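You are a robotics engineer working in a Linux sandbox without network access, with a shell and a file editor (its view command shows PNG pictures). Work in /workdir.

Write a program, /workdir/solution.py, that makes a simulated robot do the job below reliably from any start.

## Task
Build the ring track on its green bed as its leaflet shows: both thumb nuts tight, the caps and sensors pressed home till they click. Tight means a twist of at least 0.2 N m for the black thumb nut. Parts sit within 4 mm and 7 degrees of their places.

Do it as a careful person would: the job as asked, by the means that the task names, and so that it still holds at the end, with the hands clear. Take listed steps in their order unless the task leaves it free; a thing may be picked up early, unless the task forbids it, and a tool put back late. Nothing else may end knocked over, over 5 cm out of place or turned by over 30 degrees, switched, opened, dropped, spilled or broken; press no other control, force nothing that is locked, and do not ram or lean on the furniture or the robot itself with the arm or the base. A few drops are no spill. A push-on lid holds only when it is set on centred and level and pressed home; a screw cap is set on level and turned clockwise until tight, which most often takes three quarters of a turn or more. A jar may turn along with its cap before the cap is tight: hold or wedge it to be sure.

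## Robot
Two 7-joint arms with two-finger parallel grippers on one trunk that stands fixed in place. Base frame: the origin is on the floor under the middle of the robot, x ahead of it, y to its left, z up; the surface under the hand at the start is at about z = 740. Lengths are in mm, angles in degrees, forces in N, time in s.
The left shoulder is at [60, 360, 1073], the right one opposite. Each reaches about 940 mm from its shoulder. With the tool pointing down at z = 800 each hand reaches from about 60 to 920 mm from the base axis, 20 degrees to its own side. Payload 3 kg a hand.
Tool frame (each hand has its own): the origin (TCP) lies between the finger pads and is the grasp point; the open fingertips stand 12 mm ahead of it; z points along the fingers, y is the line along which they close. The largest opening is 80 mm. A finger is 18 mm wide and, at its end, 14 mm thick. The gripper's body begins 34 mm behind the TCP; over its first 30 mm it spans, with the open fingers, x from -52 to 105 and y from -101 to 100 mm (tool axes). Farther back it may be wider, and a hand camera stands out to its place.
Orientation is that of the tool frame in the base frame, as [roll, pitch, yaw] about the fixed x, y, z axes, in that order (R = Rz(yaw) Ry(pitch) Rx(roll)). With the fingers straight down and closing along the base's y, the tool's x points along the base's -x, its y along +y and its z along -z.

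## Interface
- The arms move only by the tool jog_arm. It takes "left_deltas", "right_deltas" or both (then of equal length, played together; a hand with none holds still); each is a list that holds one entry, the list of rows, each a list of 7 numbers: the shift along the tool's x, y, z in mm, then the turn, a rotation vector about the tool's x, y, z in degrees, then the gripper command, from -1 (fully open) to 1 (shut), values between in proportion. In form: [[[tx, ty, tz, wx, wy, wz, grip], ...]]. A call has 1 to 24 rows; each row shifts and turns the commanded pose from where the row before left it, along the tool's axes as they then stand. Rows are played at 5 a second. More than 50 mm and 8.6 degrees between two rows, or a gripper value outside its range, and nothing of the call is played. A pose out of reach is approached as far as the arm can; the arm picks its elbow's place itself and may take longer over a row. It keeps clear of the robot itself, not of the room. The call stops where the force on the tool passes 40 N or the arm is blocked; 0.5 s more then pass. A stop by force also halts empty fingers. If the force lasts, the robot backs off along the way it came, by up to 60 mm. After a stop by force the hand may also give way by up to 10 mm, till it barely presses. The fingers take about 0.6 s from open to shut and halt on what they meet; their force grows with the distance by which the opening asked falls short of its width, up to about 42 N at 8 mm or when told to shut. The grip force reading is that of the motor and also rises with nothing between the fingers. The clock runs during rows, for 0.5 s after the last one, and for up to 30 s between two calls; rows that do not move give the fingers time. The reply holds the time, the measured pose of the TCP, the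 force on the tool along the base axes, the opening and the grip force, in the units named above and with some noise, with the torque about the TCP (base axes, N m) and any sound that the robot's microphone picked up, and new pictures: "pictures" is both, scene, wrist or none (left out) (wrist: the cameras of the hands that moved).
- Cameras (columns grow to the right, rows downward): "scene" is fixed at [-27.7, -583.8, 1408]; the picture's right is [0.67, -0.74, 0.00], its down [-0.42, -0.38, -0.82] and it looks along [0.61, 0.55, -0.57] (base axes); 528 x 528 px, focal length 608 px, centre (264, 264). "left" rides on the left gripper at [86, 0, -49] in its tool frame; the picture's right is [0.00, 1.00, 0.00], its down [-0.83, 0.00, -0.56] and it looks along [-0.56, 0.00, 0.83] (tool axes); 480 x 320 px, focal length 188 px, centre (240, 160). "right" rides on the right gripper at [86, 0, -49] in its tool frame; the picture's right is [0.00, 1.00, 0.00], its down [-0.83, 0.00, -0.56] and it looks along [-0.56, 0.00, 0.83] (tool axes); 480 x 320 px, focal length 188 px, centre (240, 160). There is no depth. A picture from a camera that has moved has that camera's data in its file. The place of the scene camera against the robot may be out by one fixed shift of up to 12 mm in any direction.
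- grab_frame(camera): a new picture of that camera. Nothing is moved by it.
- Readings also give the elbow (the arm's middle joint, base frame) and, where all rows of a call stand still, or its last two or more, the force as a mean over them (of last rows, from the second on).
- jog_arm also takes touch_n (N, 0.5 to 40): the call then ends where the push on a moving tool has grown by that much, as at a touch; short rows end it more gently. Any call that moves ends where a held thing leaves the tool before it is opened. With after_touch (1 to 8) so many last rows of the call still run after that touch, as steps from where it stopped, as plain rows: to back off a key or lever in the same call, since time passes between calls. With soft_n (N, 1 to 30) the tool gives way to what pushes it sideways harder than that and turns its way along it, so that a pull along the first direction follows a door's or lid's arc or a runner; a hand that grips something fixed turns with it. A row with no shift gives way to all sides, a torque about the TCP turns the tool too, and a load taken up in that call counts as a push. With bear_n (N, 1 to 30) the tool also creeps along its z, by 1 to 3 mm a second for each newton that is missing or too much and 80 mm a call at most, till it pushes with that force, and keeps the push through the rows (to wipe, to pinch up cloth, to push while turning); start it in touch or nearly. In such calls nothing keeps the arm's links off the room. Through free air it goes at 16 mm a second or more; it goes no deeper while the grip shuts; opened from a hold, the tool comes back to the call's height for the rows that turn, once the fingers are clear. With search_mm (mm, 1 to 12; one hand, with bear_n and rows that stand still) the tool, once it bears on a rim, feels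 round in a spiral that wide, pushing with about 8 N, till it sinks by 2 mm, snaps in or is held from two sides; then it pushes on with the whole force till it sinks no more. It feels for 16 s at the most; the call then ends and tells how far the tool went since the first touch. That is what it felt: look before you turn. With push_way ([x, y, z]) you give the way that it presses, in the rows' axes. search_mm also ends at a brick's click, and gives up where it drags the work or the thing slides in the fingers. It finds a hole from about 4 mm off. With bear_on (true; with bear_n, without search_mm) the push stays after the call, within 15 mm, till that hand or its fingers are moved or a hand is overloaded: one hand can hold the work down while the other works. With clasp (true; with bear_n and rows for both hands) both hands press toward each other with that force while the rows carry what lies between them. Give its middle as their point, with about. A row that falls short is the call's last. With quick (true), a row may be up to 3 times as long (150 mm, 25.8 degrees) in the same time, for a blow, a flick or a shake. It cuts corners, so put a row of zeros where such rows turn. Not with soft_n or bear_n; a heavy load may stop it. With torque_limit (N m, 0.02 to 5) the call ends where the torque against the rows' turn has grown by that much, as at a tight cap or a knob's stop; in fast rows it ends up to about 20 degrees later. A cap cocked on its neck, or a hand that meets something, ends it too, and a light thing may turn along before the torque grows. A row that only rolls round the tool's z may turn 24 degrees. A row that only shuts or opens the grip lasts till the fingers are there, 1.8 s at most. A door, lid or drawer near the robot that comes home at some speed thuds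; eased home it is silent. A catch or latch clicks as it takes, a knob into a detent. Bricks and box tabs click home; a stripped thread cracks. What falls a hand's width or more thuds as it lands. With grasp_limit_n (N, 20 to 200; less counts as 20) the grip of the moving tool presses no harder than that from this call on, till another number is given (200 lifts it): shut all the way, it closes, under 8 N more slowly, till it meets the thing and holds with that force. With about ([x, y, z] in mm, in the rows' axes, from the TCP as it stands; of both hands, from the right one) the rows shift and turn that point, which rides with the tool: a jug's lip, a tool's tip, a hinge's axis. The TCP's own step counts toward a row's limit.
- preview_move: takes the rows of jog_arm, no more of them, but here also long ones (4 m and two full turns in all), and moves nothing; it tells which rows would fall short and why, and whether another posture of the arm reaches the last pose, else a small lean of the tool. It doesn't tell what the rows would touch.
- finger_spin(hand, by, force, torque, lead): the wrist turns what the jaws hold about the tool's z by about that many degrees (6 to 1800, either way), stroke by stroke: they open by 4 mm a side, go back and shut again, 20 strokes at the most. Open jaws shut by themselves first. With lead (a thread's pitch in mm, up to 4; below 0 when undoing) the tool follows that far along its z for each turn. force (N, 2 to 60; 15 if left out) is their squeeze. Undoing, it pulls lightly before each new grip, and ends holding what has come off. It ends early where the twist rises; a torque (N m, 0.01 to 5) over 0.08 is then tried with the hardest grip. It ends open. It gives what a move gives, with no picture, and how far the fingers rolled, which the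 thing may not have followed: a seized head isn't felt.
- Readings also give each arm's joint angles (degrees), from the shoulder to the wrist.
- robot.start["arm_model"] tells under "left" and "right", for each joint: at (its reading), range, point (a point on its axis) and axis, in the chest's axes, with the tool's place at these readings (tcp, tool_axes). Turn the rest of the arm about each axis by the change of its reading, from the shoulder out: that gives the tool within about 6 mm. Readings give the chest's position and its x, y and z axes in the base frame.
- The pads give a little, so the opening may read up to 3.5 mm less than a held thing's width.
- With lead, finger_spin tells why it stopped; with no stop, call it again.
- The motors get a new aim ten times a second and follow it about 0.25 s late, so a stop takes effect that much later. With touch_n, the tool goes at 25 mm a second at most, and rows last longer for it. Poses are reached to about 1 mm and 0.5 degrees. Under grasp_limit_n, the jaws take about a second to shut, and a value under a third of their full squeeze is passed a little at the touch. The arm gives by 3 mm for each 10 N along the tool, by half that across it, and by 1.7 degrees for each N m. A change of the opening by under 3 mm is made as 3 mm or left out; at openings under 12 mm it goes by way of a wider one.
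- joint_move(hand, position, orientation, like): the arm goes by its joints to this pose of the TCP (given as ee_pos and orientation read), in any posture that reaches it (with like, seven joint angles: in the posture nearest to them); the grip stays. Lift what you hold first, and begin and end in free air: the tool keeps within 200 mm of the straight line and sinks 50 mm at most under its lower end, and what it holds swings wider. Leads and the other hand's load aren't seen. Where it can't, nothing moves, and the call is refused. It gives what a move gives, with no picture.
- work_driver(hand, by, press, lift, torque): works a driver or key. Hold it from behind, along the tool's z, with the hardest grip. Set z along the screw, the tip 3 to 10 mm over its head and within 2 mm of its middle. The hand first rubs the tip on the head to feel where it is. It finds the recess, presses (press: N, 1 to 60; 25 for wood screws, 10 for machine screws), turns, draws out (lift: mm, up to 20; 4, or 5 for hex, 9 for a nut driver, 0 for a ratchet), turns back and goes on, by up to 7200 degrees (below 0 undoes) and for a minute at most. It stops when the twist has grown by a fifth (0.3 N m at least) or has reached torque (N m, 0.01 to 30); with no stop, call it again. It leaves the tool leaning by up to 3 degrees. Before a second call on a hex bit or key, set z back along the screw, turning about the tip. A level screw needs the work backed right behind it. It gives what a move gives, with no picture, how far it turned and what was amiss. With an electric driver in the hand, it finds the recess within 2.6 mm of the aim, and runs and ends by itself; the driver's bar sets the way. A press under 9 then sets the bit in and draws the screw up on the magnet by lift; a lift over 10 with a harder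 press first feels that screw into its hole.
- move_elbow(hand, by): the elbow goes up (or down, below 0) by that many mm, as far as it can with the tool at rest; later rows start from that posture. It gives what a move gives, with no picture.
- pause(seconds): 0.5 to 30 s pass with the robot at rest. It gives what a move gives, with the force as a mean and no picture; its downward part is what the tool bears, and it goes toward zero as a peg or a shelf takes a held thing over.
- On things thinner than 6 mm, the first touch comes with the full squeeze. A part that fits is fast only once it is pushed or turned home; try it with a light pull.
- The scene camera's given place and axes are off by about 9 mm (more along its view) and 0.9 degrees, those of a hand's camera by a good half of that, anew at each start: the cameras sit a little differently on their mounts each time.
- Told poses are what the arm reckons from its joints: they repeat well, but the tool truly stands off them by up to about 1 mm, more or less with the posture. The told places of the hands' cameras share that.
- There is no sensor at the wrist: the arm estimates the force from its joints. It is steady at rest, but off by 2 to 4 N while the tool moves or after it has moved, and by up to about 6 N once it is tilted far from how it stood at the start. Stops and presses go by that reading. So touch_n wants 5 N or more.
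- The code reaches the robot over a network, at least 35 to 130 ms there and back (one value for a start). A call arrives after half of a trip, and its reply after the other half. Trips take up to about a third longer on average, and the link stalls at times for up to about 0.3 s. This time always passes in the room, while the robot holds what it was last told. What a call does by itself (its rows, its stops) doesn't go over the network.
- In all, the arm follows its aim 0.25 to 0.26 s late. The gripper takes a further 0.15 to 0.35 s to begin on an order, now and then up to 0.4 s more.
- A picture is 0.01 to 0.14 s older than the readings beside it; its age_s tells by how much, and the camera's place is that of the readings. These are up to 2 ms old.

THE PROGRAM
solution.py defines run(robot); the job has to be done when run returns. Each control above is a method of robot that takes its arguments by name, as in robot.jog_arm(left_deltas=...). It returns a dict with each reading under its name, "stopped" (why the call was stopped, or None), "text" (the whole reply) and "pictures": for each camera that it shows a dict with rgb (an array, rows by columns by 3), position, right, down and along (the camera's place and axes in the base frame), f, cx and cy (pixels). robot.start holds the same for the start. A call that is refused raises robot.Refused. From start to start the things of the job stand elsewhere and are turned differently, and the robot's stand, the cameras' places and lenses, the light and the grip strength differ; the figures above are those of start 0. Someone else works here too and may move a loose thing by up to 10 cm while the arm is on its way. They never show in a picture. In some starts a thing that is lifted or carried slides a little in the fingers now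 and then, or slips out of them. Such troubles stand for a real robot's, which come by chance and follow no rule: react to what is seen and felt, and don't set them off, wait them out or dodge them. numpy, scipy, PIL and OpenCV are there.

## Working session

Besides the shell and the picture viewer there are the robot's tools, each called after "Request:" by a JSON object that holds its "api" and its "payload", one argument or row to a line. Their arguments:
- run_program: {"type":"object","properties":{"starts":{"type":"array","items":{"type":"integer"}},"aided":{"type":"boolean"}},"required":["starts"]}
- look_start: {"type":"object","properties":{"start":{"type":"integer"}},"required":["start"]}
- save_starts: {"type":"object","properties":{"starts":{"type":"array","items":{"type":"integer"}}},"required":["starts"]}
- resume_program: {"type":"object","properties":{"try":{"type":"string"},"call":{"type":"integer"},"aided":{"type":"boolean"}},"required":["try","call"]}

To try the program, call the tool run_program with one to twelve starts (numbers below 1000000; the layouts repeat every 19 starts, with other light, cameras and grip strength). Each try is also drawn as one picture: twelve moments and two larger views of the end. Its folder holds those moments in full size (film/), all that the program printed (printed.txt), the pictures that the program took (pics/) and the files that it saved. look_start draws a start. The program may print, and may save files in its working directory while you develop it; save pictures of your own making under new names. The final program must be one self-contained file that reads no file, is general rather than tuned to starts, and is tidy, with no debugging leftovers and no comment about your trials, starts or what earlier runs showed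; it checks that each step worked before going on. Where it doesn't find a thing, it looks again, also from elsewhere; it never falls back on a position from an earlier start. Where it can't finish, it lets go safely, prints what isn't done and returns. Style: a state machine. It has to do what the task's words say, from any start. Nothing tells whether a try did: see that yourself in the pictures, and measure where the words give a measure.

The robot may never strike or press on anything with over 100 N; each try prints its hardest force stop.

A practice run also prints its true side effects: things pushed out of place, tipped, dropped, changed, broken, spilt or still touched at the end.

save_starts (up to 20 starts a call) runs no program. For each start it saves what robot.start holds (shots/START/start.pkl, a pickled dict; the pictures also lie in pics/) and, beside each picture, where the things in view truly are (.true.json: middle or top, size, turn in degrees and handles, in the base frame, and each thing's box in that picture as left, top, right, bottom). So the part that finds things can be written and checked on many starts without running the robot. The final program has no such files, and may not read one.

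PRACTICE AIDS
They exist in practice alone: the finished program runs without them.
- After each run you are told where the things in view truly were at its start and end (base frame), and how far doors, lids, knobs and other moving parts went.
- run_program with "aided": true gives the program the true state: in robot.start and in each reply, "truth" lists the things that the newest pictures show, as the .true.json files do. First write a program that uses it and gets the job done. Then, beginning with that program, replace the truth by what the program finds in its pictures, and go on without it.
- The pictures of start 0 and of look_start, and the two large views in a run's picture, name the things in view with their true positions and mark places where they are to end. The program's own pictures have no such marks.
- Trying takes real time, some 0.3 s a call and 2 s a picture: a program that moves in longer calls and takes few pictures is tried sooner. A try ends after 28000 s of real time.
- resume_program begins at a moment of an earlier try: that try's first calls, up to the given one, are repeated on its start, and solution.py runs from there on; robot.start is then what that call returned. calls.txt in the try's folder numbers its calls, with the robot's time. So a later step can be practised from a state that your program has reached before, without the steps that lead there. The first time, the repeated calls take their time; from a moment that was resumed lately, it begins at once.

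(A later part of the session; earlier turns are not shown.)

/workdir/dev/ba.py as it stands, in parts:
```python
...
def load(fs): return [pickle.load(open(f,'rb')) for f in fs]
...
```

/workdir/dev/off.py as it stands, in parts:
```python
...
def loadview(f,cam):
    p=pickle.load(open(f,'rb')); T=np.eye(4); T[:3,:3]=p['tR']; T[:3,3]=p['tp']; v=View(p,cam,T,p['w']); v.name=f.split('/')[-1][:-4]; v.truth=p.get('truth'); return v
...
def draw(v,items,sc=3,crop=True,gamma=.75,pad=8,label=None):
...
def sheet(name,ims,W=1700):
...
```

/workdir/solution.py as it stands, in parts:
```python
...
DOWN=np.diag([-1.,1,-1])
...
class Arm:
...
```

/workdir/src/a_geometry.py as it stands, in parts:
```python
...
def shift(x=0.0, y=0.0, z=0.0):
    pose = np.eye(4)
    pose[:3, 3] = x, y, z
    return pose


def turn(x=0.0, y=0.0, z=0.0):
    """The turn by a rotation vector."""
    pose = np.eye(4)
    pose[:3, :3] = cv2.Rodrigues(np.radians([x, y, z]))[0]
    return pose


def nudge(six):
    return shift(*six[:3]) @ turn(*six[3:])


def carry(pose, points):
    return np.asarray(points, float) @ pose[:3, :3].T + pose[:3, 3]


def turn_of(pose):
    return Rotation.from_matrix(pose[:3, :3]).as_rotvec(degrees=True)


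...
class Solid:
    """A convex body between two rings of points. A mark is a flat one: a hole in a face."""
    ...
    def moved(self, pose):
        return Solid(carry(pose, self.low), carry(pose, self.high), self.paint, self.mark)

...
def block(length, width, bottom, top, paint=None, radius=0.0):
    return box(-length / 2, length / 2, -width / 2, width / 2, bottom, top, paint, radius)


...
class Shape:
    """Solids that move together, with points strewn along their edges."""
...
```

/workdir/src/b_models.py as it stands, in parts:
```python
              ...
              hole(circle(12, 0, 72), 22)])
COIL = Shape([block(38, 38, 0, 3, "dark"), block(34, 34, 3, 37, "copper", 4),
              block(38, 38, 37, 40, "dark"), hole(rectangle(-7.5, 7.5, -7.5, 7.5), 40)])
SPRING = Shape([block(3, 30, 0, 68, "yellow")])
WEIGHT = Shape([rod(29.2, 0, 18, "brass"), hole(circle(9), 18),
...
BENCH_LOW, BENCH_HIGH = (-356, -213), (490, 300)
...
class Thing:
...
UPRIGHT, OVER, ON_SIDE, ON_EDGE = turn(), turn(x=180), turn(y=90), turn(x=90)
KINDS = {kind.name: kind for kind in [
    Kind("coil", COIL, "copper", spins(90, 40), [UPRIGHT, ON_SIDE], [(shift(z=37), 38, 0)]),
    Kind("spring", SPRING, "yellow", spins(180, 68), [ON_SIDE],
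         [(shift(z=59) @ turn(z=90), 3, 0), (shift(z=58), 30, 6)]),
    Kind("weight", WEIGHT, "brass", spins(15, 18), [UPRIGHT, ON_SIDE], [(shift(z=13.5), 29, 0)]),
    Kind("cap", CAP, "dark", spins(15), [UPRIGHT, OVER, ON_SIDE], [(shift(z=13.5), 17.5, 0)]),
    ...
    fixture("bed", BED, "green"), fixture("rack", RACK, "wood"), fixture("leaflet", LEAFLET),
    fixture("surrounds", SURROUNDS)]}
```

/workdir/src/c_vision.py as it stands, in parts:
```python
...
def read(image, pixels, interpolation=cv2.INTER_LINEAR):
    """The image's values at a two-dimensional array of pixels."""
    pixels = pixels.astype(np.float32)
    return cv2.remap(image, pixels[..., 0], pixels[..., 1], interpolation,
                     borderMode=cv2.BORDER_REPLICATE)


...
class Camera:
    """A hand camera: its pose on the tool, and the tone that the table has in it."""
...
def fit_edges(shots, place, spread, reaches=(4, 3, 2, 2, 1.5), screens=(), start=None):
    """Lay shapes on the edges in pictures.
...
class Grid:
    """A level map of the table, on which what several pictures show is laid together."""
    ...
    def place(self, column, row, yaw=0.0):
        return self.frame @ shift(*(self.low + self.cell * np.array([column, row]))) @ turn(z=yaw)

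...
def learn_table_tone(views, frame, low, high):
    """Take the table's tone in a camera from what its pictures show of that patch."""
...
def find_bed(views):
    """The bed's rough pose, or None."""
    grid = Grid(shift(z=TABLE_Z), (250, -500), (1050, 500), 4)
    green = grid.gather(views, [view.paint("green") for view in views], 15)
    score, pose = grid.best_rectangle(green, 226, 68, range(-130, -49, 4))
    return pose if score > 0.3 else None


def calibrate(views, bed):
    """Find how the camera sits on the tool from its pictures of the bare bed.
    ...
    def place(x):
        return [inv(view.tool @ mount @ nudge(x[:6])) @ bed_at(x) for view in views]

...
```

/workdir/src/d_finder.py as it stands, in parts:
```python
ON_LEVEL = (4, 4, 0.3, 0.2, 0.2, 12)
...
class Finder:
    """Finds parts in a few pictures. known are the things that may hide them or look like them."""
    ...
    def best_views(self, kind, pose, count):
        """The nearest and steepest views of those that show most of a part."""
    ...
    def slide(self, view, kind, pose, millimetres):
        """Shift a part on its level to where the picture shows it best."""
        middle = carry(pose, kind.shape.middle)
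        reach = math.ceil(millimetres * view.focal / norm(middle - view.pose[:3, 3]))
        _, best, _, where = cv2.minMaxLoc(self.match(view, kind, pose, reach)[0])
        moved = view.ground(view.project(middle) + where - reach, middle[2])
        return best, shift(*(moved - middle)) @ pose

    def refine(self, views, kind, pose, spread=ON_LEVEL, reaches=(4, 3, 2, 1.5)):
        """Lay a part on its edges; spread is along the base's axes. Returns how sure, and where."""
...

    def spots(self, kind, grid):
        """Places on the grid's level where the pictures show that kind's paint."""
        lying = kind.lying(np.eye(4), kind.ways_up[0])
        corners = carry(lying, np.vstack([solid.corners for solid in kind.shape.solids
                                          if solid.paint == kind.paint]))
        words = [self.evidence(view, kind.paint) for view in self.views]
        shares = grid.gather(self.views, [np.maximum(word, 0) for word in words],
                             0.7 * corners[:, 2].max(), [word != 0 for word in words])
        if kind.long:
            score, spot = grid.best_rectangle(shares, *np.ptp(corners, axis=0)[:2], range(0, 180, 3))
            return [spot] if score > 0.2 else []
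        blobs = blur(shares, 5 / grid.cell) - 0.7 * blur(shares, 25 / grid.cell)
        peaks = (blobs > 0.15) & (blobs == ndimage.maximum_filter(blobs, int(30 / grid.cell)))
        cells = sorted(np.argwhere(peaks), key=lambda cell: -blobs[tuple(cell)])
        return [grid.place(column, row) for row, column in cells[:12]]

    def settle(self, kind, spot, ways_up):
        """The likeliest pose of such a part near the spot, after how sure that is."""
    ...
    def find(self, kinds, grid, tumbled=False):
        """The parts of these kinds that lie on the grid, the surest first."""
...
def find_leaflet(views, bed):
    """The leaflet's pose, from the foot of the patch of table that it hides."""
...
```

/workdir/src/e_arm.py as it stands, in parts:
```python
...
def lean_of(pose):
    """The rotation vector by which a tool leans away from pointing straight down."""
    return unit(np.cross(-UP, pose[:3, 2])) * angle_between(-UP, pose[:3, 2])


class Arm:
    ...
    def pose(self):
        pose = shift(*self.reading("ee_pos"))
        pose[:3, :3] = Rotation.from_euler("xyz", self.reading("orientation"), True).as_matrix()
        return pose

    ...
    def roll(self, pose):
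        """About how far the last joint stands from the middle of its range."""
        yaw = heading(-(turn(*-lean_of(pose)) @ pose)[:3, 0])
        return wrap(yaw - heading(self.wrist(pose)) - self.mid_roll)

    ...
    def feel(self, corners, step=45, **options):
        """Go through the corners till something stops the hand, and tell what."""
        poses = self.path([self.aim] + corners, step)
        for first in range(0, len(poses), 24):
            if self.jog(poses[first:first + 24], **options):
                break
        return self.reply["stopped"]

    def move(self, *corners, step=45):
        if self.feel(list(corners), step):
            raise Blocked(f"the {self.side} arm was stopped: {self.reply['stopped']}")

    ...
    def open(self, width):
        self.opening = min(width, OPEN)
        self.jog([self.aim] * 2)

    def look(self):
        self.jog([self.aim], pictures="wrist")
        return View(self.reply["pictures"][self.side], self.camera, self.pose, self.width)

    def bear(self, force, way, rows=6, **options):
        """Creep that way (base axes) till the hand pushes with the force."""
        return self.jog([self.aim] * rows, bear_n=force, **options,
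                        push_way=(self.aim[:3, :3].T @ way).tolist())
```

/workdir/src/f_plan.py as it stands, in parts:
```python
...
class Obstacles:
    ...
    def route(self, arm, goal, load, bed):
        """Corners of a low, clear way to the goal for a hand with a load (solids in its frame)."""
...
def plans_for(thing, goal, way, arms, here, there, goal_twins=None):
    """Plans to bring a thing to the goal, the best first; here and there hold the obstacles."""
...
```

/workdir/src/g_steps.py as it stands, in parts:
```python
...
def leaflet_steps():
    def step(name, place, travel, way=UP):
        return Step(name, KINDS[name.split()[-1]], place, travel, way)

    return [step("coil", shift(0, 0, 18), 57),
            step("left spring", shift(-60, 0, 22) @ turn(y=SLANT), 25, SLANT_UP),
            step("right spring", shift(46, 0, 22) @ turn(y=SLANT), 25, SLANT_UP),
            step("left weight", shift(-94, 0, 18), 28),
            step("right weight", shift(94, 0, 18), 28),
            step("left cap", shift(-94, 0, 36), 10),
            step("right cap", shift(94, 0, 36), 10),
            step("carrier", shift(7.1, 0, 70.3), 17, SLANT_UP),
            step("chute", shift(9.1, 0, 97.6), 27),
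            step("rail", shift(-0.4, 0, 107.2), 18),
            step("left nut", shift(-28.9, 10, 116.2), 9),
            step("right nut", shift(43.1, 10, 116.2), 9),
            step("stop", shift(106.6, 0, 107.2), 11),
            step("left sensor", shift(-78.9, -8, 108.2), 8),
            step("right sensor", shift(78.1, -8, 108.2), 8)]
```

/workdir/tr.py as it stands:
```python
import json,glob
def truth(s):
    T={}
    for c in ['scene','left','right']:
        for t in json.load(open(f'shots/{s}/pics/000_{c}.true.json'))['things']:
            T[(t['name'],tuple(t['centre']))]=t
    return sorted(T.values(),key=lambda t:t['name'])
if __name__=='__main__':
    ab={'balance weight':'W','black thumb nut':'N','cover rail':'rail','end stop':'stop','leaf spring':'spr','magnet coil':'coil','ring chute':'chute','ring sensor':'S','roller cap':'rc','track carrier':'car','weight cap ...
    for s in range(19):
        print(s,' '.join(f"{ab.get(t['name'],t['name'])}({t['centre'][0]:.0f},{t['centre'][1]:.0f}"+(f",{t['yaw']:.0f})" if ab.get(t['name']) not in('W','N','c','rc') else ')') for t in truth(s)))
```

```bash
cd /workdir && python - <<'EOF'
s=open('src/b_models.py').read()
s=s.replace('''[UPRIGHT, ON_SIDE], [(shift(z=13.5), 29, 0)]),''','''[UPRIGHT, ON_SIDE], [(shift(z=19), 29, 0)]),''')
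open('src/b_models.py','w').write(s)
EOF
cat > dev/hook.py <<'EOF'


# ---- dev hook
import pickle as _pk, time as _time, os as _os
np.set_printoptions(suppress=True,linewidth=200,precision=1)
_LOG=open('log.txt','w'); _N=[0]; _CALLS=[0]
def log(*a): print(*a,file=_LOG,flush=True)
def six(T): return np.r_[T[:3,3],turn_of(T)]
def _extra(r): return [l for l in r['text'].split('\n') if l and not l.startswith(('left_','right_','chest','t:','left joints','right joints','picture','pics/')) and '.png' not in l]
class _Spy:
    def __init__(s,r): s._r=r
    def __getattr__(s,n):
        f=getattr(s._r,n)
        if n in('start','Refused'): return f
        def g(**k):
            _CALLS[0]+=1; r=f(**k); side=k.get('hand') or ('left' if 'left_deltas' in k else 'right')
            if side+'_ee_pos' in r:
                log(f"   #{_CALLS[0]} {n[:3]} {side[0]} t{r['t']:.0f}",np.array(r[side+'_ee_pos']),'F',np.array(r[side+'_ft_force']),'w',r[side+'_grip_width'],*[f'{a}={b}' for a,b in k.items() if a not in(side+'_deltas','pictures','push_way','hand')],*_extra(r))
            elif 'fall short' in r['text']: log(f'   #{_CALLS[0]}',n,r['text'][:200])
            return r
        return g
_look=Arm.look
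def _look2(self):
    v=_look(self); _N[0]+=1; v.name=str(_N[0]); log('   view',v.name)
    _pk.dump(dict(self.reply['pictures'][self.side],tp=v.tool[:3,3],tR=v.tool[:3,:3],w=v.width,side=self.side,mount=self.camera.mount,tone=self.camera.table_tone,truth=self.reply.get('truth')),open(f'v{_N[0]}.pkl','wb'))
    return v
Arm.look=_look2
_run=run
def run(robot):
    try: _run(_Spy(robot))
    except BaseException:
        import traceback; log(traceback.format_exc()); raise
EOF
cat > build.py <<'EOF'
import sys,glob
# usage: build.py [extra files...]   (final: no arguments)
pat='src/[a-y]_*.py' if any('exp' in a for a in sys.argv[1:]) else 'src/*.py'
s=''.join(open(f).read() for f in sorted(glob.glob(pat))+sys.argv[1:]).rstrip()+'\n'
compile(s,'solution.py','exec'); open('solution.py','w').write(s); print(len(s.split('\n')),'lines')
EOF
cat >> dev/off.py <<'EOF'
def rv(run,n):
    f=glob.glob(f'/workdir/runs/*{run}/v{n}.pkl'); f=sorted(f)[-1]; p=pickle.load(open(f,'rb')); return loadview(f,Camera(p['mount'],p['tone']))
def six(T): return np.r_[T[:3,3],turn_of(T)]
EOF
cat > dev/exp1.py <<'EOF'
def run(robot):
    arms=L,R=[Arm(robot,'left'),Arm(robot,'right')]
    def park(a): a.move(shift(z=max(1000-a.aim[2,3],0))@a.aim,shift(300,430*a.outward,1030)@DOWN)
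    V=[]
    for a in arms:
        a.move(shift(300,200*a.outward,1080)@DOWN); V.append(a.look()); learn_table_tone(V[-1:],shift(z=740),(450,-250),(750,250))
    bed=find_bed(V); park(R); V=[]; beds={}
    def over(u,v,z,yaw=0,lean=0): return shift(*carry(bed,(u,v,z)))@turn(z=yaw)@DOWN@turn(y=lean)
    for a,us in ((L,(-70,-220)),(R,(80,230,380))):
        sg=-a.outward; K=[]
        for p in [(0,-20,200,0,0),(0,-55,125,0,-22),(-20*sg,0,130,-60*sg,0),(0,10,140,0,20),(0,0,130,80*sg,0)]:
            a.move(over(*p)); K.append(a.look())
        learn_table_tone(K,bed,(-200,-150),(200,130)); a.camera.mount,bed,q=calibrate(K,bed); beds[a]=bed; log('bed',six(bed),q)
        a.move(over(0,-20,200)); V.append(K[0])
        for u,v in [(u,70) for u in us]+[(u,-140) for u in us[::-1]]:
            a.move(over(u,v,180)); V.append(a.look())
        park(a)
    g=Grid(bed,BENCH_LOW,BENCH_HIGH,3); tz=bed[2,3]
    known=[Thing(KINDS['bed'],bed),Thing(KINDS['leaflet'],find_leaflet(V,bed)),Thing(KINDS['surrounds'],bed)]
    F=Finder(V,known); q,rack=F.settle(KINDS['rack'],F.spots(KINDS['rack'],g)[0],[UPRIGHT]); known.append(Thing(KINDS['rack'],rack))
    loose=[]; F=Finder(V,known)
    for y in (-71,-23):
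        T=rack@shift(0,y,6); k=KINDS['spring']; q,T=F.refine(F.best_views(k,T,4),k,T,IN_SLOT); loose.append(Thing(k,T))
    for names in (('carrier','chute','rail','coil'),('weight','cap','nut','stop','sensor','roller')):
        loose+=Finder(V,known+loose).find([KINDS[n] for n in names],g)
    last=None; rec=[]
    for st in leaflet_steps():
        log('STEP',st.name); best=[]; way=bed[:3,:3]@st.way
        _pk.dump(dict(bed=bed,beds={a.side:beds[a] for a in arms},cams={a.side:(a.camera.mount,a.camera.table_tone) for a in arms},known=[(t.kind.name,t.pose) for t in known],loose=[(t.kind.name,t.pose) for t in loose]),open(f'state_{st.name}.pkl','wb'))
        for t in [t for t in loose if t.kind is st.kind]:
            O=Obstacles(known+[o for o in loose if o is not t],tz); best+=plans_for(t,bed@st.place,way,arms,O,O)
        p=min(best,key=lambda p:p.cost); t=p.thing; a=p.arm; k=t.kind; loose.remove(t); O=Obstacles(known+loose,tz)
        log('plan',a.side,p.cost,six(p.grip),'lean',lean_of(p.pick),'roll',a.roll(p.pick))
        if last not in(None,a): park(last)
        last=a; a.opening=p.opening+10
        a.move(*O.route(a,shift(z=80)@p.pick,[],bed)); v1=a.look()
        a.move(shift(z=40)@p.pick); v2=a.look(); old=t.pose
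        q,t.pose=Finder([v1,v2],known+loose).refine([v1,v2],k,t.pose,IN_SLOT if k.name=='spring' else ON_LEVEL); log('relook',round(q,2),six(inv(old)@t.pose))
        rec+=[(v.name,k.name,t.pose) for v in (v1,v2)]
        a.opening=p.opening; a.move(shift(z=35)@p.pick); a.feel([p.pick],4,touch_n=10); a.open(0); log('width',a.width)
        held=inv(a.pose)@t.pose@p.twin; exp=inv(p.grip); log('held vs plan',six(inv(exp)@held))
        goal=beds[a]@st.place@p.goal_twin
        a.move(shift(z=35)@a.aim,step=15); v=a.look()
        def inhand(v,held):
            x,q=fit_edges([(v,k.shape)],lambda x:[inv(v.camera.mount)@nudge(x)@held],[1.5,1,1,1,2,1]); log('inhand',x,round(q,2)); rec.append((v.name,k.name,v.tool@nudge(x)@held)); return nudge(x)@held
        inhand(v,exp)
        a.move(*O.route(a,shift(*way*(st.travel+12))@goal@p.grip,[s.moved(exp) for s in k.shape.bodies],bed)); v=a.look(); held=inhand(v,exp)
        _pk.dump(rec,open('rec.pkl','wb'))
        if a.width<p.width-4: log('lost'); return
        tool=goal@inv(held)
        def short(): return (a.pose[:3,3]-tool[:3,3])@way
        a.move(shift(*way*(st.travel+4))@tool); v=a.look(); rec.append((v.name,k.name,v.tool@held))
        a.feel([shift(*-3*way)@tool],2,touch_n=6); log('short',short(),six(inv(goal)@a.pose@held))
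        if short()>st.travel/2 :
            a.bear(12,way,search_mm=3); log('short',short(),six(inv(goal)@a.pose@held))
        a.bear(30 if k.name in('cap','sensor') else 12,way,10); log('short',short(),six(inv(goal)@a.pose@held))
        if k.name=='nut':
            a.bear(4,way,6)
            for i in range(3):
                a.reply=robot.finger_spin(hand=a.side,by=1080,force=20,torque=0.3,lead=1.25); a.aim=a.pose; a.opening=a.width; log('short',short())
        a.look(); a.open(p.width+8); a.move(shift(*way*45)@a.aim,step=15); v1=a.look(); a.opening=70; a.move(shift(z=30)@a.aim); v2=a.look()
        q,t.pose=Finder([v1,v2],known).refine([v1,v2],k,goal,(2,2,4,2,2,2)); log('placed',round(q,2),six(inv(beds[a])@t.pose@inv(p.goal_twin))); known.append(t)
        rec+=[(v.name,k.name,t.pose) for v in (v1,v2)]; _pk.dump(rec,open('rec.pkl','wb'))
    park(last)
EOF
python build.py dev/exp1.py dev/hook.py
```

```text
1187 lines
```

Request:
{"api": "run_program", "payload": {
  "starts": [97],
  "aided": true
}}

```text
start 97: the program ran to its end; ended at 105 s after 60 calls; force stops 0; side effects: none; picture: runs/007_start97/film.png
truly, at the start (base frame, mm): leaf spring middle [424.0, -36.0, 780.0], turned -90.0 degrees; leaf spring middle [472.0, -40.0, 780.0], turned -90.0 degrees; magnet coil middle [591.0, 55.0, 760.0], turned 154.0 degrees; balance weight middle [468.0, -103.0, 749.0], turned -162.0 degrees; balance weight middle [351.0, -117.0, 749.0], turned -76.0 degrees; track carrier middle [588.0, 296.0, 768.0], turned -61.0 degrees; ring chute middle [370.0, 118.0, 750.0], turned -123.0 degrees; cover rail middle [414.0, 350.0, 744.0], turned -157.0 degrees; end stop middle [573.0, -127.0, 747.0], turned -47.0 degrees; weight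 cap middle [552.0, -210.0, 746.0], turned -27.0 degrees; weight cap middle [417.0, -118.0, 746.0], turned 87.0 degrees; black thumb nut middle [701.0, -196.0, 749.0], turned 11.0 degrees; black thumb nut middle [429.0, -182.0, 749.0], turned -172.0 degrees; ring sensor middle [301.0, -168.0, 748.0], turned 49.0 degrees; ring sensor middle [375.0, -216.0, 748.0], turned 27.0 degrees; ring track leaflet middle [756.0, 140.0, 873.0], turned -90.0 degrees
truly, at the end (base frame, mm): leaf spring middle [424.0, -36.0, 780.0], turned -90.0 degrees; leaf spring middle [472.0, -40.0, 780.0], turned -90.0 degrees; magnet coil middle [573.0, 136.0, 760.0], turned 146.0 degrees; balance weight middle [468.0, -103.0, 749.0], turned -162.0 degrees; balance weight middle [351.0, -117.0, 749.0], turned -76.0 degrees; track carrier middle [588.0, 296.0, 768.0], turned -61.0 degrees; ring chute middle [370.0, 118.0, 750.0], turned -123.0 degrees; end stop middle [573.0, -127.0, 747.0], turned -47.0 degrees; weight cap middle [552.0, -210.0, 746.0], turned -27.0 degrees; weight cap middle [417.0, -118.0, 746.0], turned 87.0 degrees; black thumb nut middle [701.0, -196.0, 749.0], turned 11.0 degrees; black thumb nut middle [429.0, -182.0, 749.0], turned -172.0 degrees; ring sensor middle [301.0, -168.0, 748.0], turned 49.0 degrees; ring sensor middle [375.0, -216.0, 748.0], turned 27.0 degrees; ring track leaflet middle [756.0, 140.0, 873.0], turned -90.0 degrees; thrust washer middle [359.0, -414.0, 744.0], turned -90.0 degrees
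```

```bash
cd /workdir && sed -n '/STEP/,$p' runs/007_start97/log.txt | cut -c1-330; python - <<'EOF'
exec(open('/workdir/dev/off.py').read())
for n in range(1,27):
    v=rv('007_start97',n); print(n,v.tool[:3,3].round(),[t['centre'] for t in v.truth if 'coil' in t['name']])
EOF
```

```text
STEP coil
plan left 0.5444689917763849 [  0.   0.  37.   0. 180.   0.] lean [ 0.  0. -0.] roll 48.67365564137998
   #50 jog l t90 [590.1  54.5 858. ] F [ 0.4 -3.3 -0.2] w 62.0
   #51 jog l t91 [590.4  54.8 858.2] F [ 0.4 -3.4 -0.1] w 62.0
   view 23
   #52 jog l t92 [590.9  55.3 817.7] F [ 2.5 -0.8  0.7] w 62.0
   #53 jog l t93 [590.9  55.4 817.9] F [ 2.3 -0.9  0.5] w 62.0
   view 24
relook 0.02 [-0.  -0.2 -0.   0.   0.  -1.6]
   #54 jog l t94 [590.3  54.4 812.9] F [2.9 0.8 0.4] w 52.0
   #55 jog l t97 [590.5  54.9 777.9] F [0.9 0.5 0.3] w 52.0 touch_n=10
   #56 jog l t98 [590.5  54.9 778. ] F [0.9 0.6 0.2] w 0.0
width 0.0
held vs plan [-0.5 -0.3 -0.4  0.1  0.   0.2]
   #57 jog l t100 [590.4  55.2 813.1] F [ 1.2 -1.3 -1.4] w 0.0
   #58 jog l t100 [590.4  55.1 813. ] F [ 1.1 -1.4 -1. ] w 0.0
   view 25
inhand [ 0.7 -0.4  0.4  0.1 -0.4 -0.2] 0.08
   #59 jog l t104 [493.5 139.9 864.6] F [0.2 0.6 0.3] w 0.0
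   #60 jog l t105 [493.5 139.8 864.5] F [0.1 0.3 0.4] w 0.0
   view 26
inhand [-0.1  0.4  0.   0.1 -0.7 -0.1] 0.23
lost
1 [ 300.  200. 1080.] [[591.0, 55.0, 760.0]]
2 [ 300. -200. 1080.] [[591.0, 55.0, 760.0]]
3 [474. 140. 940.] [[591.0, 55.0, 760.0]]
4 [439. 141. 865.] [[591.0, 55.0, 760.0]]
5 [494. 120. 870.] [[591.0, 55.0, 760.0]]
6 [504. 140. 880.] [[591.0, 55.0, 760.0]]
7 [494. 140. 870.] [[591.0, 55.0, 760.0]]
8 [564. 210. 921.] [[591.0, 55.0, 760.0]]
9 [564. 360. 921.] [[591.0, 55.0, 760.0]]
10 [354. 360. 921.] [[591.0, 55.0, 760.0]]
11 [354. 210. 921.] [[591.0, 55.0, 760.0]]
12 [473. 139. 940.] [[591.0, 55.0, 760.0]]
13 [438. 140. 866.] [[591.0, 55.0, 760.0]]
14 [494. 161. 871.] [[591.0, 55.0, 760.0]]
15 [504. 140. 880.] [[591.0, 55.0, 760.0]]
16 [494. 140. 871.] [[591.0, 55.0, 760.0]]
17 [564.  60. 921.] [[591.0, 55.0, 760.0]]
18 [564. -90. 921.] [[591.0, 55.0, 760.0]]
19 [ 564. -239.  921.] [[591.0, 55.0, 760.0]]
20 [ 354. -240.  921.] [[591.0, 55.0, 760.0]]
21 [354. -90. 920.] [[591.0, 55.0, 760.0]]
22 [353.  60. 921.] [[591.0, 55.0, 760.0]]
23 [590.  55. 858.] [[591.0, 55.0, 760.0]]
24 [591.  55. 818.] [[573.0, 136.0, 760.0]]
25 [590.  55. 813.] [[573.0, 136.0, 760.0]]
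26 [494. 140. 864.] [[573.0, 136.0, 760.0]]
```

```bash
cd /workdir && python - <<'EOF'
s=open('dev/exp1.py').read()
a=s.index("        for t in [t for t in loose if t.kind is st.kind]:"); b=s.index("        a.opening=p.opening; a.move(shift(z=35)")
body=s[a:b]
new="        while True:\n            best=[]\n"+''.join('    '+l+'\n' for l in body.rstrip('\n').split('\n'))+'''            if q>.45: break
            c=carry(inv(bed),t.middle); a.opening=80; V=[]
            for du in(-50,50): a.move(*O.route(a,over(max(c[0]+du,-220),min(c[1]+30,90),180),[],bed)); V.append(a.look())
            loose+=Finder(V,known+loose).find([k],g)[:1]
'''
s=s[:a]+new+s[b:]
open('dev/exp1.py','w').write(s)
EOF
python build.py dev/exp1.py dev/hook.py
```

```text
1193 lines
```

Request:
{"api": "run_program", "payload": {
  "starts": [97],
  "aided": true
}}

```text
start 97: the program crashed; ended at 282 s after 159 calls; force stops 0; side effects: none; picture: runs/008_start97/film.png
truly, at the start (base frame, mm): leaf spring middle [424.0, -36.0, 780.0], turned -90.0 degrees; leaf spring middle [472.0, -40.0, 780.0], turned -90.0 degrees; magnet coil middle [591.0, 55.0, 760.0], turned 154.0 degrees; balance weight middle [468.0, -103.0, 749.0], turned -162.0 degrees; balance weight middle [351.0, -117.0, 749.0], turned -76.0 degrees; track carrier middle [588.0, 296.0, 768.0], turned -61.0 degrees; ring chute middle [370.0, 118.0, 750.0], turned -123.0 degrees; cover rail middle [414.0, 350.0, 744.0], turned -157.0 degrees; end stop middle [573.0, -127.0, 747.0], turned -47.0 degrees; weight cap middle [552.0, -210.0, 746.0], turned -27.0 degrees; weight cap middle [417.0, -118.0, 746.0], turned 87.0 degrees; black thumb nut middle [701.0, -196.0, 749.0], turned 11.0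 degrees; black thumb nut middle [429.0, -182.0, 749.0], turned -172.0 degrees; ring sensor middle [301.0, -168.0, 748.0], turned 49.0 degrees; ring sensor middle [375.0, -216.0, 748.0], turned 27.0 degrees; ring track leaflet middle [756.0, 140.0, 873.0], turned -90.0 degrees
truly, at the end (base frame, mm): leaf spring middle [534.0, -82.0, 754.0], turned -90.0 degrees; leaf spring middle [428.0, 144.0, 747.0], turned -33.0 degrees; magnet coil middle [494.0, 140.0, 780.0], turned 90.0 degrees; balance weight middle [494.0, 46.0, 769.0], turned -153.0 degrees; balance weight middle [494.0, 234.0, 769.0], turned -117.0 degrees; track carrier middle [588.0, 296.0, 768.0], turned -61.0 degrees; ring chute middle [370.0, 118.0, 750.0], turned -123.0 degrees; cover rail middle [414.0, 350.0, 744.0], turned -157.0 degrees; end stop middle [573.0, -127.0, 747.0], turned -47.0 degrees; weight cap middle [552.0, -210.0, 746.0], turned -27.0 degrees; weight cap middle [417.0, -118.0, 746.0], turned 87.0 degrees; black thumb nut middle [701.0, -196.0, 749.0], turned 11.0 degrees; black thumb nut middle [429.0, -182.0, 749.0], turned -172.0 degrees; ring sensor middle [301.0, -168.0, 748.0], turned 49.0 degrees; ring sensor middle [375.0, -216.0, 748.0], turned 27.0 degrees; ring track leaflet middle [756.0, 140.0, 873.0], turned -90.0 degrees
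Traceback (most recent call last):
  File "solution.py", line 1190, in run
    try: _run(_Spy(robot))
         ~~~~^^^^^^^^^^^^^
  File "solution.py", line 1124, in run
    p=min(best,key=lambda p:p.cost); t=p.thing; a=p.arm; k=t.kind; loose.remove(t); O=Obstacles(known+loose,tz)
ValueError: min() iterable argument is empty
```

```bash
cd /workdir && sed -n '/STEP/,$p' runs/008_start97/log.txt | grep -v -E '^   (view|#.* w [0-9.]+$)' | cut -c1-330
```

```text
STEP coil
plan left 0.5438434370695617 [ -0.  -0.  37.   0. 180.   0.] lean [ 0.  0. -0.] roll 48.52658004942424
relook 0.73 [ 0.2 -0.1 -0.2  0.   0.  -0.7]
   #55 jog l t96 [591.   54.9 777.5] F [ 1.1 -0.7 -0.5] w 52.0 touch_n=10
width 37.8
held vs plan [ 0.1 -0.6 -0.3 -0.2  0.2 -0.2]
inhand [ 0.6 -0.2  0.8  0.3  0.1 -0.2] 0.62
inhand [ 0.8 -0.3  0.7  0.3  0.2 -0.2] 0.72
   #63 jog l t112 [494.  139.5 812.3] F [ 0.3 -1.1 -3. ] w 37.8 touch_n=6
   #64 jog l t114 [494.1 139.6 797.6] F [-0.1 -0.4 -0.5] w 37.8 touch_n=6 stopped in row 9 (left hand): the force on the tool changed by as much as was asked; the commanded pose now lies on the row's line, as far along as the tool got
short 1.2053584649606819 [-0.4  0.2  1.2  0.2 -0.   0.2]
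   #65 jog l t117 [494.3 139.3 826.9] F [-0.3  0.2 -2.6] w 37.8 bear_n=12
short 30.505358464960636 [-0.1  0.3 30.5  0.1 -0.   0.1]
placed 0.68 [-0.1  0.2 18.8  0.2  0.5  0. ]
STEP left spring
plan left 0.4898313818243224 [  -0.     0.    59.  -127.3  127.3    0. ] lean [-0.5 -0.1  0. ] roll 88.43099187899776
relook 0.51 [-0.7 -0.8 -0.   0.1  1.8 -0.5]
   #77 jog l t134 [470.6 -40.  805.8] F [-0.5 -0.2  0.5] w 16.8 touch_n=10
width 3.2
held vs plan [-0.2 -0.3 -0.5 -0.1  0.2  0.2]
inhand [-0.4  0.  -0.2  0.1 -0.4  0.1] 0.57
inhand [-0.4 -0.1 -0.2 -0.1 -0.5 -0.2] 0.87
   #85 jog l t148 [493.6 187.7 822.6] F [1.  0.5 2.1] w 3.2 touch_n=6 stopped in row 17 (left hand): the force on the tool changed by as much as was asked; the commanded pose now lies on the row's line, as far along as the tool got
short 2.3431385381489007 [-0.4  0.1  2.3  0.   0.   0. ]
   #86 jog l t150 [494.1 177.5 870. ] F [ 2.9  1.1 -1.3] w 3.2 bear_n=12
short 50.82842981365025 [-0.3  0.5 50.8 -0.1  0.  -0.1]
placed -0.12 [-59.1   0.1  21.6  -0.   11.1   0. ]
STEP right spring
plan right 0.5861675212545483 [   0.     0.    59.  -127.3 -127.3   -0. ] lean [ 0.5  0.2 -0. ] roll -86.72554963987886
relook 0.75 [ 2.6 -1.4  0.   0.3 -2.9 -0.1]
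   #99 jog r t171 [421.9 -35.6 805.9] F [-1.5 -0.8  1.4] w 17.4 touch_n=10
width 3.2
held vs plan [-0.2 -0.2  0.1 -0.   0.2  0. ]
inhand [ 0.4 -0.3  0.1 -0.2 -0.2 -0.1] 0.79
inhand [-0.4 -0.2 -0.4  0.1 -0.3 -0. ] 0.85
   #107 jog r t181 [492.9  78.2 841.8] F [-3.5 -1.6  0.2] w 3.2 touch_n=6 stopped in row 6 (right hand): the force on the tool changed by as much as was asked; the commanded pose now lies on the row's line, as far along as the tool got
short 21.92105191654415 [ 0.2  0.4 21.9  0.1  0.2 -0.1]
   #108 jog r t194 [493.3  61.2 919.7] F [-1.1 -1.2 -0.2] w 3.2 bear_n=12 search_mm=3
short 101.65355089545204 [ -0.3  -0.1 101.7  -0.    0.2  -0. ]
   #109 jog r t197 [493.7  54.3 953.2] F [-1.7 -0.9 -1.3] w 3.2 bear_n=12
short 135.8564048520268 [ -0.1  -0.4 135.9  -0.    0.2  -0. ]
   #111 jog r t199 [493.7  54.3 953.1] F [-1.9 -0.6 -1.1] w 11.2 heard: thud
placed 0.07 [45.3 -0.  22.8 -0.  12.1 -0.1]
STEP left weight
plan left 4.952170695717736 [   0.     0.    19.  -177.3   -0.    31.3] lean [-14.3 -13.9   0. ] roll 59.72769440721487
relook 0.82 [-0.6 -0.3 -0.1 -0.  -0.  -1.7]
   #122 jog l t220 [ 349.8 -116.5  759.4] F [-0.2 -3.1  0.9] w 43.5 touch_n=10
width 28.8
held vs plan [ 0.4 -0.1  0.3 -0.1 -0.2  0. ]
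inhand [-0.3 -0.1  0.9 -0.  -0.1  0. ] 0.98
inhand [-0.3  0.   0.9 -0.2 -0.   0.1] 0.96
   #130 jog l t235 [494.  234.9 779.6] F [0.6 1.  2.2] w 28.8 touch_n=6 stopped in row 19 (left hand): the force on the tool changed by as much as was asked; the commanded pose now lies on the row's line, as far along as the tool got
short 1.1331274852718707 [ 0.4  0.   1.1  0.2 -0.2 -0. ]
   #131 jog l t237 [493.8 235.2 819.8] F [ 1.3 -0.9 -0.8] w 28.9 bear_n=12
short 41.3331274852718 [ 0.7  0.2 41.3  0.2 -0.3 -0. ]
placed 0.86 [-93.7  -0.3  19.2  -0.1  -1.6  -0. ]
STEP right weight
plan right 5.666113330300609 [  0.   0.  19.   0. 160.  -0.] lean [20.  -0.2  0. ] roll 20.002917553948862
relook 0.81 [ 0.7  0.5 -0.2  0.  -0.  -0.6]
   #144 jog r t260 [ 468.  -103.2  759.6] F [-1.7  0.3  3.2] w 43.3 touch_n=10
width 28.3
held vs plan [-1.  -0.   0.1  0.2  0.1  0.1]
inhand [ 0.6 -0.2  0.6  0.  -0.  -0. ] 0.94
inhand [ 0.5 -0.2  0.5  0.1 -0.1 -0. ] 0.95
   #152 jog r t273 [494.   46.5 779.7] F [-1.7 -1.3  2.4] w 28.3 touch_n=6 stopped in row 19 (right hand): the force on the tool changed by as much as was asked; the commanded pose now lies on the row's line, as far along as the tool got
short 1.0815653458255383 [-0.3 -0.5  1.1  0.   0.  -0.2]
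   #153 jog r t275 [493.5  46.7 832.3] F [-0.1  0.4 -0.2] w 28.3 bear_n=12
short 53.68156534582545 [-0.1  0.1 53.7  0.1  0.  -0.1]
placed 0.81 [95.3  0.4 19.4 -0.4 -1.   0.1]
STEP left cap
Traceback (most recent call last):
  File "solution.py", line 1190, in run
    try: _run(_Spy(robot))
         ~~~~^^^^^^^^^^^^^
  File "solution.py", line 1124, in run
    p=min(best,key=lambda p:p.cost); t=p.thing; a=p.arm; k=t.kind; loose.remove(t); O=Obstacles(known+loose,tz)
ValueError: min() iterable argument is empty
```

```bash
cd /workdir && sed -i 's/a.bear(12,way/a.bear(12,-way/; s/else 12,way,10/else 12,-way,10/; s/a.bear(4,way/a.bear(4,-way/' dev/exp1.py && python - <<'EOF'
s=open('src/g_steps.py').read()
s=s.replace("0, 18)","0, 19.5)").replace("0, 36)","0, 37.5)").replace("-60, 0, 22","-59.6, 0, 24").replace("46, 0, 22","46.4, 0, 24").replace("), 57)","), 55)").replace("), 28)","), 27)").replace("25, SLANT_UP","23, SLANT_UP")
open('src/g_steps.py','w').write(s)
s=open('dev/hook.py').read()
s=s.replace("def _extra(r): return [l for","def _extra(r): return [l.replace('the force on the tool changed by as much as was asked','TOUCH').split('; the commanded pose')[0] for")
open('dev/hook.py','w').write(s)
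EOF
python build.py dev/exp1.py dev/hook.py; cat > lg <<'EOF'
#!/bin/bash
# usage: lg start [from-pattern] : brief log of the latest run of a start
d=$(ls -d /workdir/runs/*$1 | tail -1); echo $d
sed -n "/${2:-STEP}/,\$p" $d/log.txt | grep -v -E '^   (view|#.* w [0-9.]+$|#.*touch_n=10$)' | cut -c1-420
EOF
chmod +x lg
```

```text
1193 lines
```

Request:
{"api": "run_program", "payload": {
  "starts": [97],
  "aided": true
}}

```text
start 97: the program crashed; ended at 170 s after 101 calls; force stops 0; side effects: none; picture: runs/009_start97/film.png
truly, at the start (base frame, mm): leaf spring middle [424.0, -36.0, 780.0], turned -90.0 degrees; leaf spring middle [472.0, -40.0, 780.0], turned -90.0 degrees; magnet coil middle [591.0, 55.0, 760.0], turned 154.0 degrees; balance weight middle [468.0, -103.0, 749.0], turned -162.0 degrees; balance weight middle [351.0, -117.0, 749.0], turned -76.0 degrees; track carrier middle [588.0, 296.0, 768.0], turned -61.0 degrees; ring chute middle [370.0, 118.0, 750.0], turned -123.0 degrees; cover rail middle [414.0, 350.0, 744.0], turned -157.0 degrees; end stop middle [573.0, -127.0, 747.0], turned -47.0 degrees; weight cap middle [552.0, -210.0, 746.0], turned -27.0 degrees; weight cap middle [417.0, -118.0, 746.0], turned 87.0 degrees; black thumb nut middle [701.0, -196.0, 749.0], turned 11.0 degrees; black thumb nut middle [429.0, -182.0, 749.0], turned -172.0 degrees; ring sensor middle [301.0, -168.0, 748.0], turned 49.0 degrees; ring sensor middle [375.0, -216.0, 748.0], turned 27.0 degrees; ring track leaflet middle [756.0, 140.0, 873.0], turned -90.0 degrees
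truly, at the end (base frame, mm): leaf spring middle [494.0, 193.0, 797.0], turned -90.0 degrees; leaf spring middle [472.0, -40.0, 780.0], turned -90.0 degrees; magnet coil middle [494.0, 140.0, 780.0], turned 90.0 degrees; balance weight middle [468.0, -103.0, 749.0], turned -162.0 degrees; balance weight middle [351.0, -117.0, 749.0], turned -76.0 degrees; track carrier middle [588.0, 296.0, 768.0], turned -61.0 degrees; ring chute middle [370.0, 118.0, 750.0], turned -123.0 degrees; cover rail middle [414.0, 350.0, 744.0], turned -157.0 degrees; end stop middle [573.0, -127.0, 747.0], turned -47.0 degrees; weight cap middle [552.0, -210.0, 746.0], turned -27.0 degrees; weight cap middle [417.0, -118.0, 746.0], turned 87.0 degrees; black thumb nut middle [429.0, -182.0, 749.0], turned -172.0 degrees; ring sensor middle [301.0, -168.0, 748.0], turned 49.0 degrees; ring sensor middle [375.0, -216.0, 748.0], turned 27.0 degrees; ring track leaflet middle [756.0, 140.0, 873.0], turned -90.0 degrees; thrust washer middle [359.0, -414.0, 744.0], turned -90.0 degrees
Traceback (most recent call last):
  File "solution.py", line 1190, in run
    try: _run(_Spy(robot))
         ~~~~^^^^^^^^^^^^^
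  File "solution.py", line 1124, in run
    p=min(best,key=lambda p:p.cost); t=p.thing; a=p.arm; k=t.kind; loose.remove(t); O=Obstacles(known+loose,tz)
ValueError: min() iterable argument is empty
```

```bash
cd /workdir && ./lg start97 | grep -v -E '^(held|width|plan)'
```

```text
/workdir/runs/009_start97
STEP coil
relook 0.75 [ 0.3 -0.  -0.2 -0.   0.  -0.4]
inhand [-0.7  0.   0.3 -0.1 -0.1 -0.2] 0.59
inhand [ 0.8 -0.2 -0.6 -0.1  0.7 -0.2] 0.63
   #63 jog l t107 [493.6 138.7 855.1] F [ 2.5 -1.6  0.2] w 37.6 touch_n=6 stopped in row 3 (left hand): TOUCH
short 58.3446430501823 [-0.6  0.3 58.3 -0.  -0.1  0. ]
   #64 jog l t113 [494.2 140.2 796.8] F [0.7 2.  0.4] w 37.6 bear_n=12 search_mm=3 the left tool went since the first touch: [0.2, 1.6, -58.3] stopped in row 6 (left hand): it sank and bears again, or is held from two sides
short 0.04464305018223058 [ 0.9 -0.5  0.  -0.4  0.   0.1]
   #65 jog l t116 [494.3 140.2 796.6] F [-3.3  3.8 11.8] w 37.6 bear_n=12
short -0.1553569498177012 [ 0.9 -0.8 -0.2 -0.6  0.   0.1]
placed 0.67 [ 0.4  0.4 19.4 -0.1 -0.1  0.1]
STEP left spring
relook -0.01 [-0.9  0.2 -0.  -0.  -0.2 -0.1]
relook 0.72 [ 1.9 -1.8 -0.   0.3 -2.6  0. ]
inhand [-0.4 -0.1 -0.5  0.3  0.3  0.8] 0.72
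inhand [-0.4  0.1 -0.4 -0.   0.6 -0.4] 0.91
   #93 jog l t157 [493.7 182.3 844.3] F [-1.   2.2 -0.2] w 3.2 touch_n=6 stopped in row 5 (left hand): TOUCH
short 22.703348991708005 [ 0.6  0.2 22.7 -0.2 -0.1 -0.2]
   #94 jog l t160 [492.4 187.7 822.6] F [0.2 0.2 1.4] w 3.2 bear_n=12 search_mm=3 the left tool went since the first touch: [-0.6, 5.2, -20.0] stopped in row 6 (left hand): it sank and bears again, or is held from two sides
short 0.3544580966377584 [-0.  -1.3  0.4 -0.4 -0.3  0.7]
   #95 jog l t163 [492.6 187.5 822.6] F [-1.4 -1.2 11.6] w 3.2 bear_n=12
short 0.39609668244135954 [ 0.2 -1.2  0.4 -0.4 -0.3  0.6]
placed 0.71 [-59.9  -0.6  22.9   0.5  12.2  -0.5]
STEP right spring
Traceback (most recent call last):
  File "solution.py", line 1190, in run
    try: _run(_Spy(robot))
         ~~~~^^^^^^^^^^^^^
  File "solution.py", line 1124, in run
    p=min(best,key=lambda p:p.cost); t=p.thing; a=p.arm; k=t.kind; loose.remove(t); O=Obstacles(known+loose,tz)
ValueError: min() iterable argument is empty
```

```bash
cd /workdir && grep -A8 'STEP left spring' runs/009_start97/log.txt; python - <<'EOF'
exec(open('/workdir/dev/off.py').read())
S=pickle.load(open('runs/009_start97/state_left spring.pkl','rb')); ims=[]
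for n in (31,32):
    v=rv('009_start97',n); print([t['centre'] for t in v.truth if 'spring' in t['name']])
    ims.append(draw(v,[(SPRING,T) for k,T in S['loose'] if k=='spring'],3,pad=25))
for n,k,T in pickle.load(open('runs/009_start97/rec.pkl','rb')):
    if k=='spring' or int(n) in(25,26): ims.append(draw(rv('009_start97',n),[(KINDS[k].shape,T)],3,pad=20))
print([six(inv(S['bed'])@T) for k,T in S['loose'] if k=='spring'])
sheet('a',ims,1700)
EOF
```

```text
STEP left spring
plan left 0.4945295238255286 [   0.     0.    59.  -127.3  127.3    0. ] lean [ 1.8 -0.2  0. ] roll 88.96927638152545
   #72 jog l t127 [470.8 -38.  884.6] F [-0.6  1.   0. ] w 26.6
   #73 jog l t128 [470.8 -38.  884.6] F [-0.7  1.1  0. ] w 26.6
   view 31
   #74 jog l t129 [470.8 -38.1 845. ] F [ 0.4  0.5 -0.8] w 26.6
   #75 jog l t130 [470.9 -37.8 844.5] F [ 0.3  0.8 -1.2] w 26.6
   view 32
relook -0.01 [-0.9  0.2 -0.  -0.  -0.2 -0.1]
[[424.0, -36.0, 780.0], [472.0, -40.0, 780.0]]
[[424.0, -36.0, 780.0], [472.0, -40.0, 780.0]]
[array([176.67, -69.86,   5.95,  -0.4 ,  -0.11,  -0.33]), array([176.58, -22.7 ,   5.51,   0.23,   1.82,  -0.75])]
```

View /workdir/v/a.png

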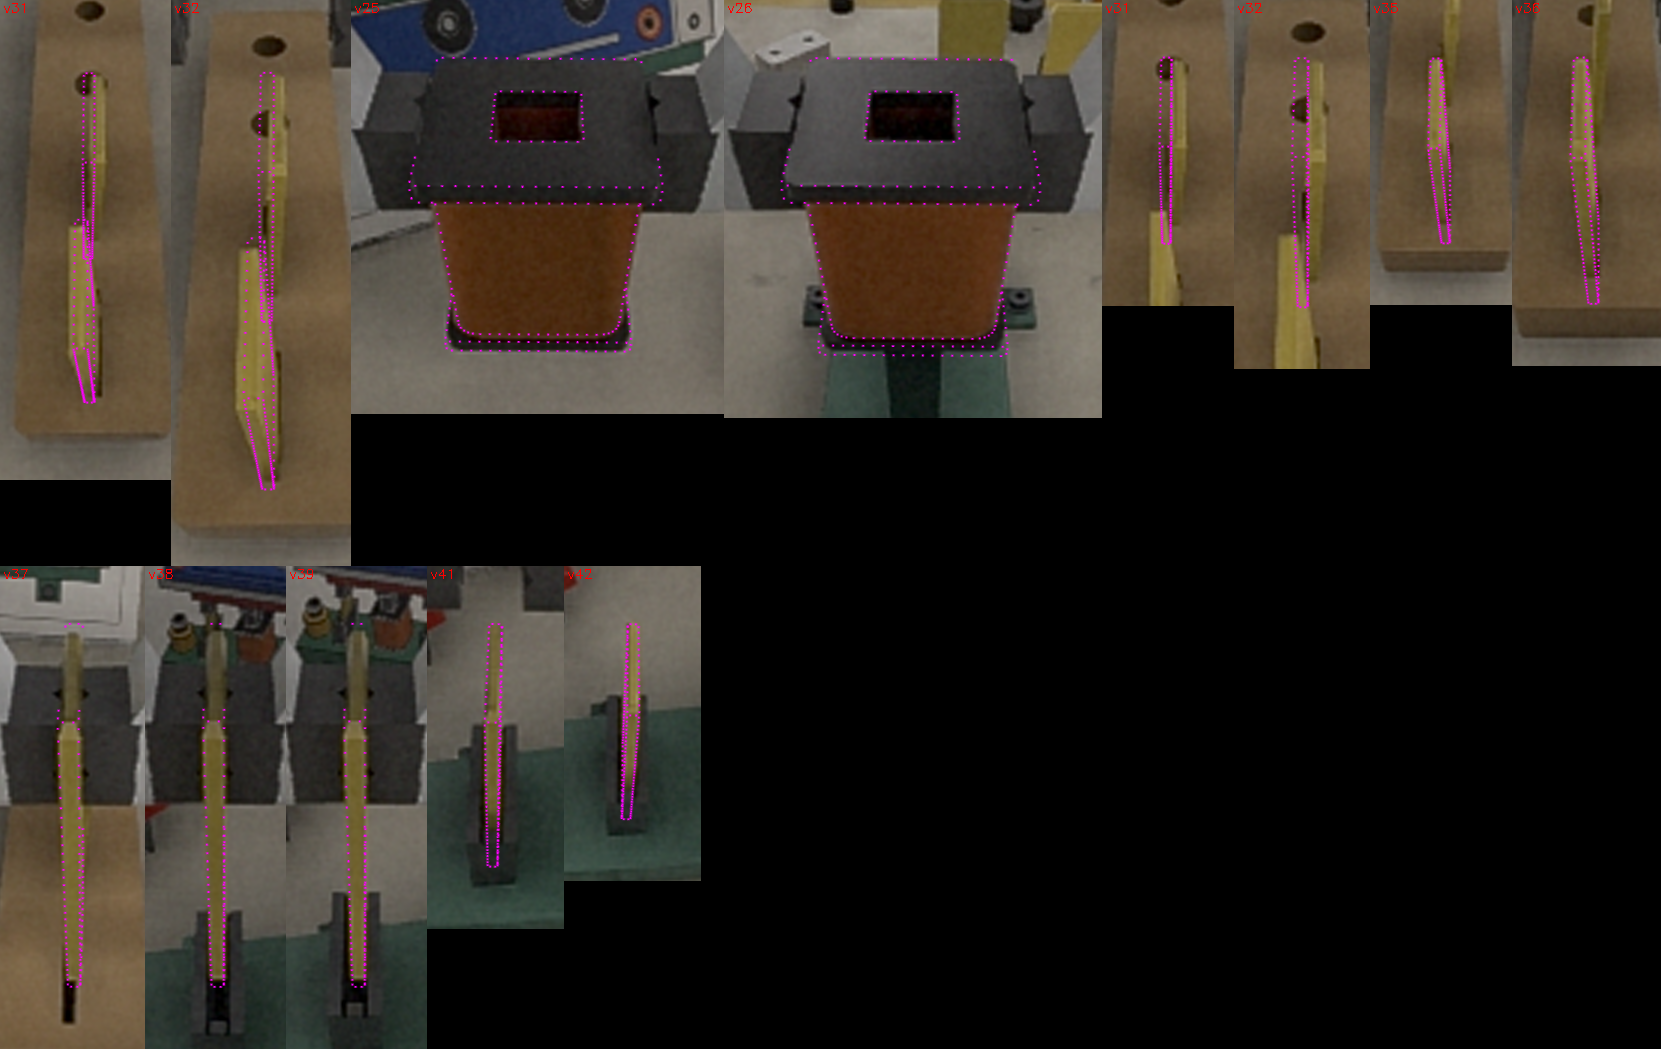

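```bash
cd /workdir && python - <<'EOF'
s=open('src/d_finder.py').read()
s=s.replace('''    def spots(''','''    def follow(self, kind, pose, spread=ON_LEVEL, millimetres=8):
        """Find a part again near that pose. Returns how sure, and where."""
        views = self.best_views(kind, pose, 3)
        _, slid = self.slide(views[0], kind, pose, millimetres)
        return max((self.refine(views, kind, start, spread) for start in (pose, slid)),
                   key=lambda pair: pair[0])

    def spots(''')
open('src/d_finder.py','w').write(s)
s=open('src/b_models.py').read()
s=s.replace('''SPRING = Shape([block(3, 30, 0, 68, "yellow")])''','''SPRING_END = Solid(block(3, 30, 0, 65).high, block(1.4, 27, 0, 68).high, "yellow")
SPRING = Shape([block(3, 30, 3, 65, "yellow"), SPRING_END, SPRING_END.moved(shift(z=68) @ turn(x=180))])''')
s=s.replace('''block(38, 38, 0, 3, "dark")''','''block(37.6, 37.6, 0, 3, "dark", 2)''').replace('''block(38, 38, 37, 40, "dark")''','''block(37.6, 37.6, 37, 40, "dark", 2)''')
open('src/b_models.py','w').write(s)
s=open('src/g_steps.py').read()
s=s.replace("), 55)","), 59)")
open('src/g_steps.py','w').write(s)
s=open('dev/exp1.py').read()
s=s.replace("known+loose).refine([v1,v2],k,t.pose,","known+loose).follow(k,t.pose,")
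open('dev/exp1.py','w').write(s)
EOF
python build.py dev/exp1.py dev/hook.py
```

```text
1201 lines
```

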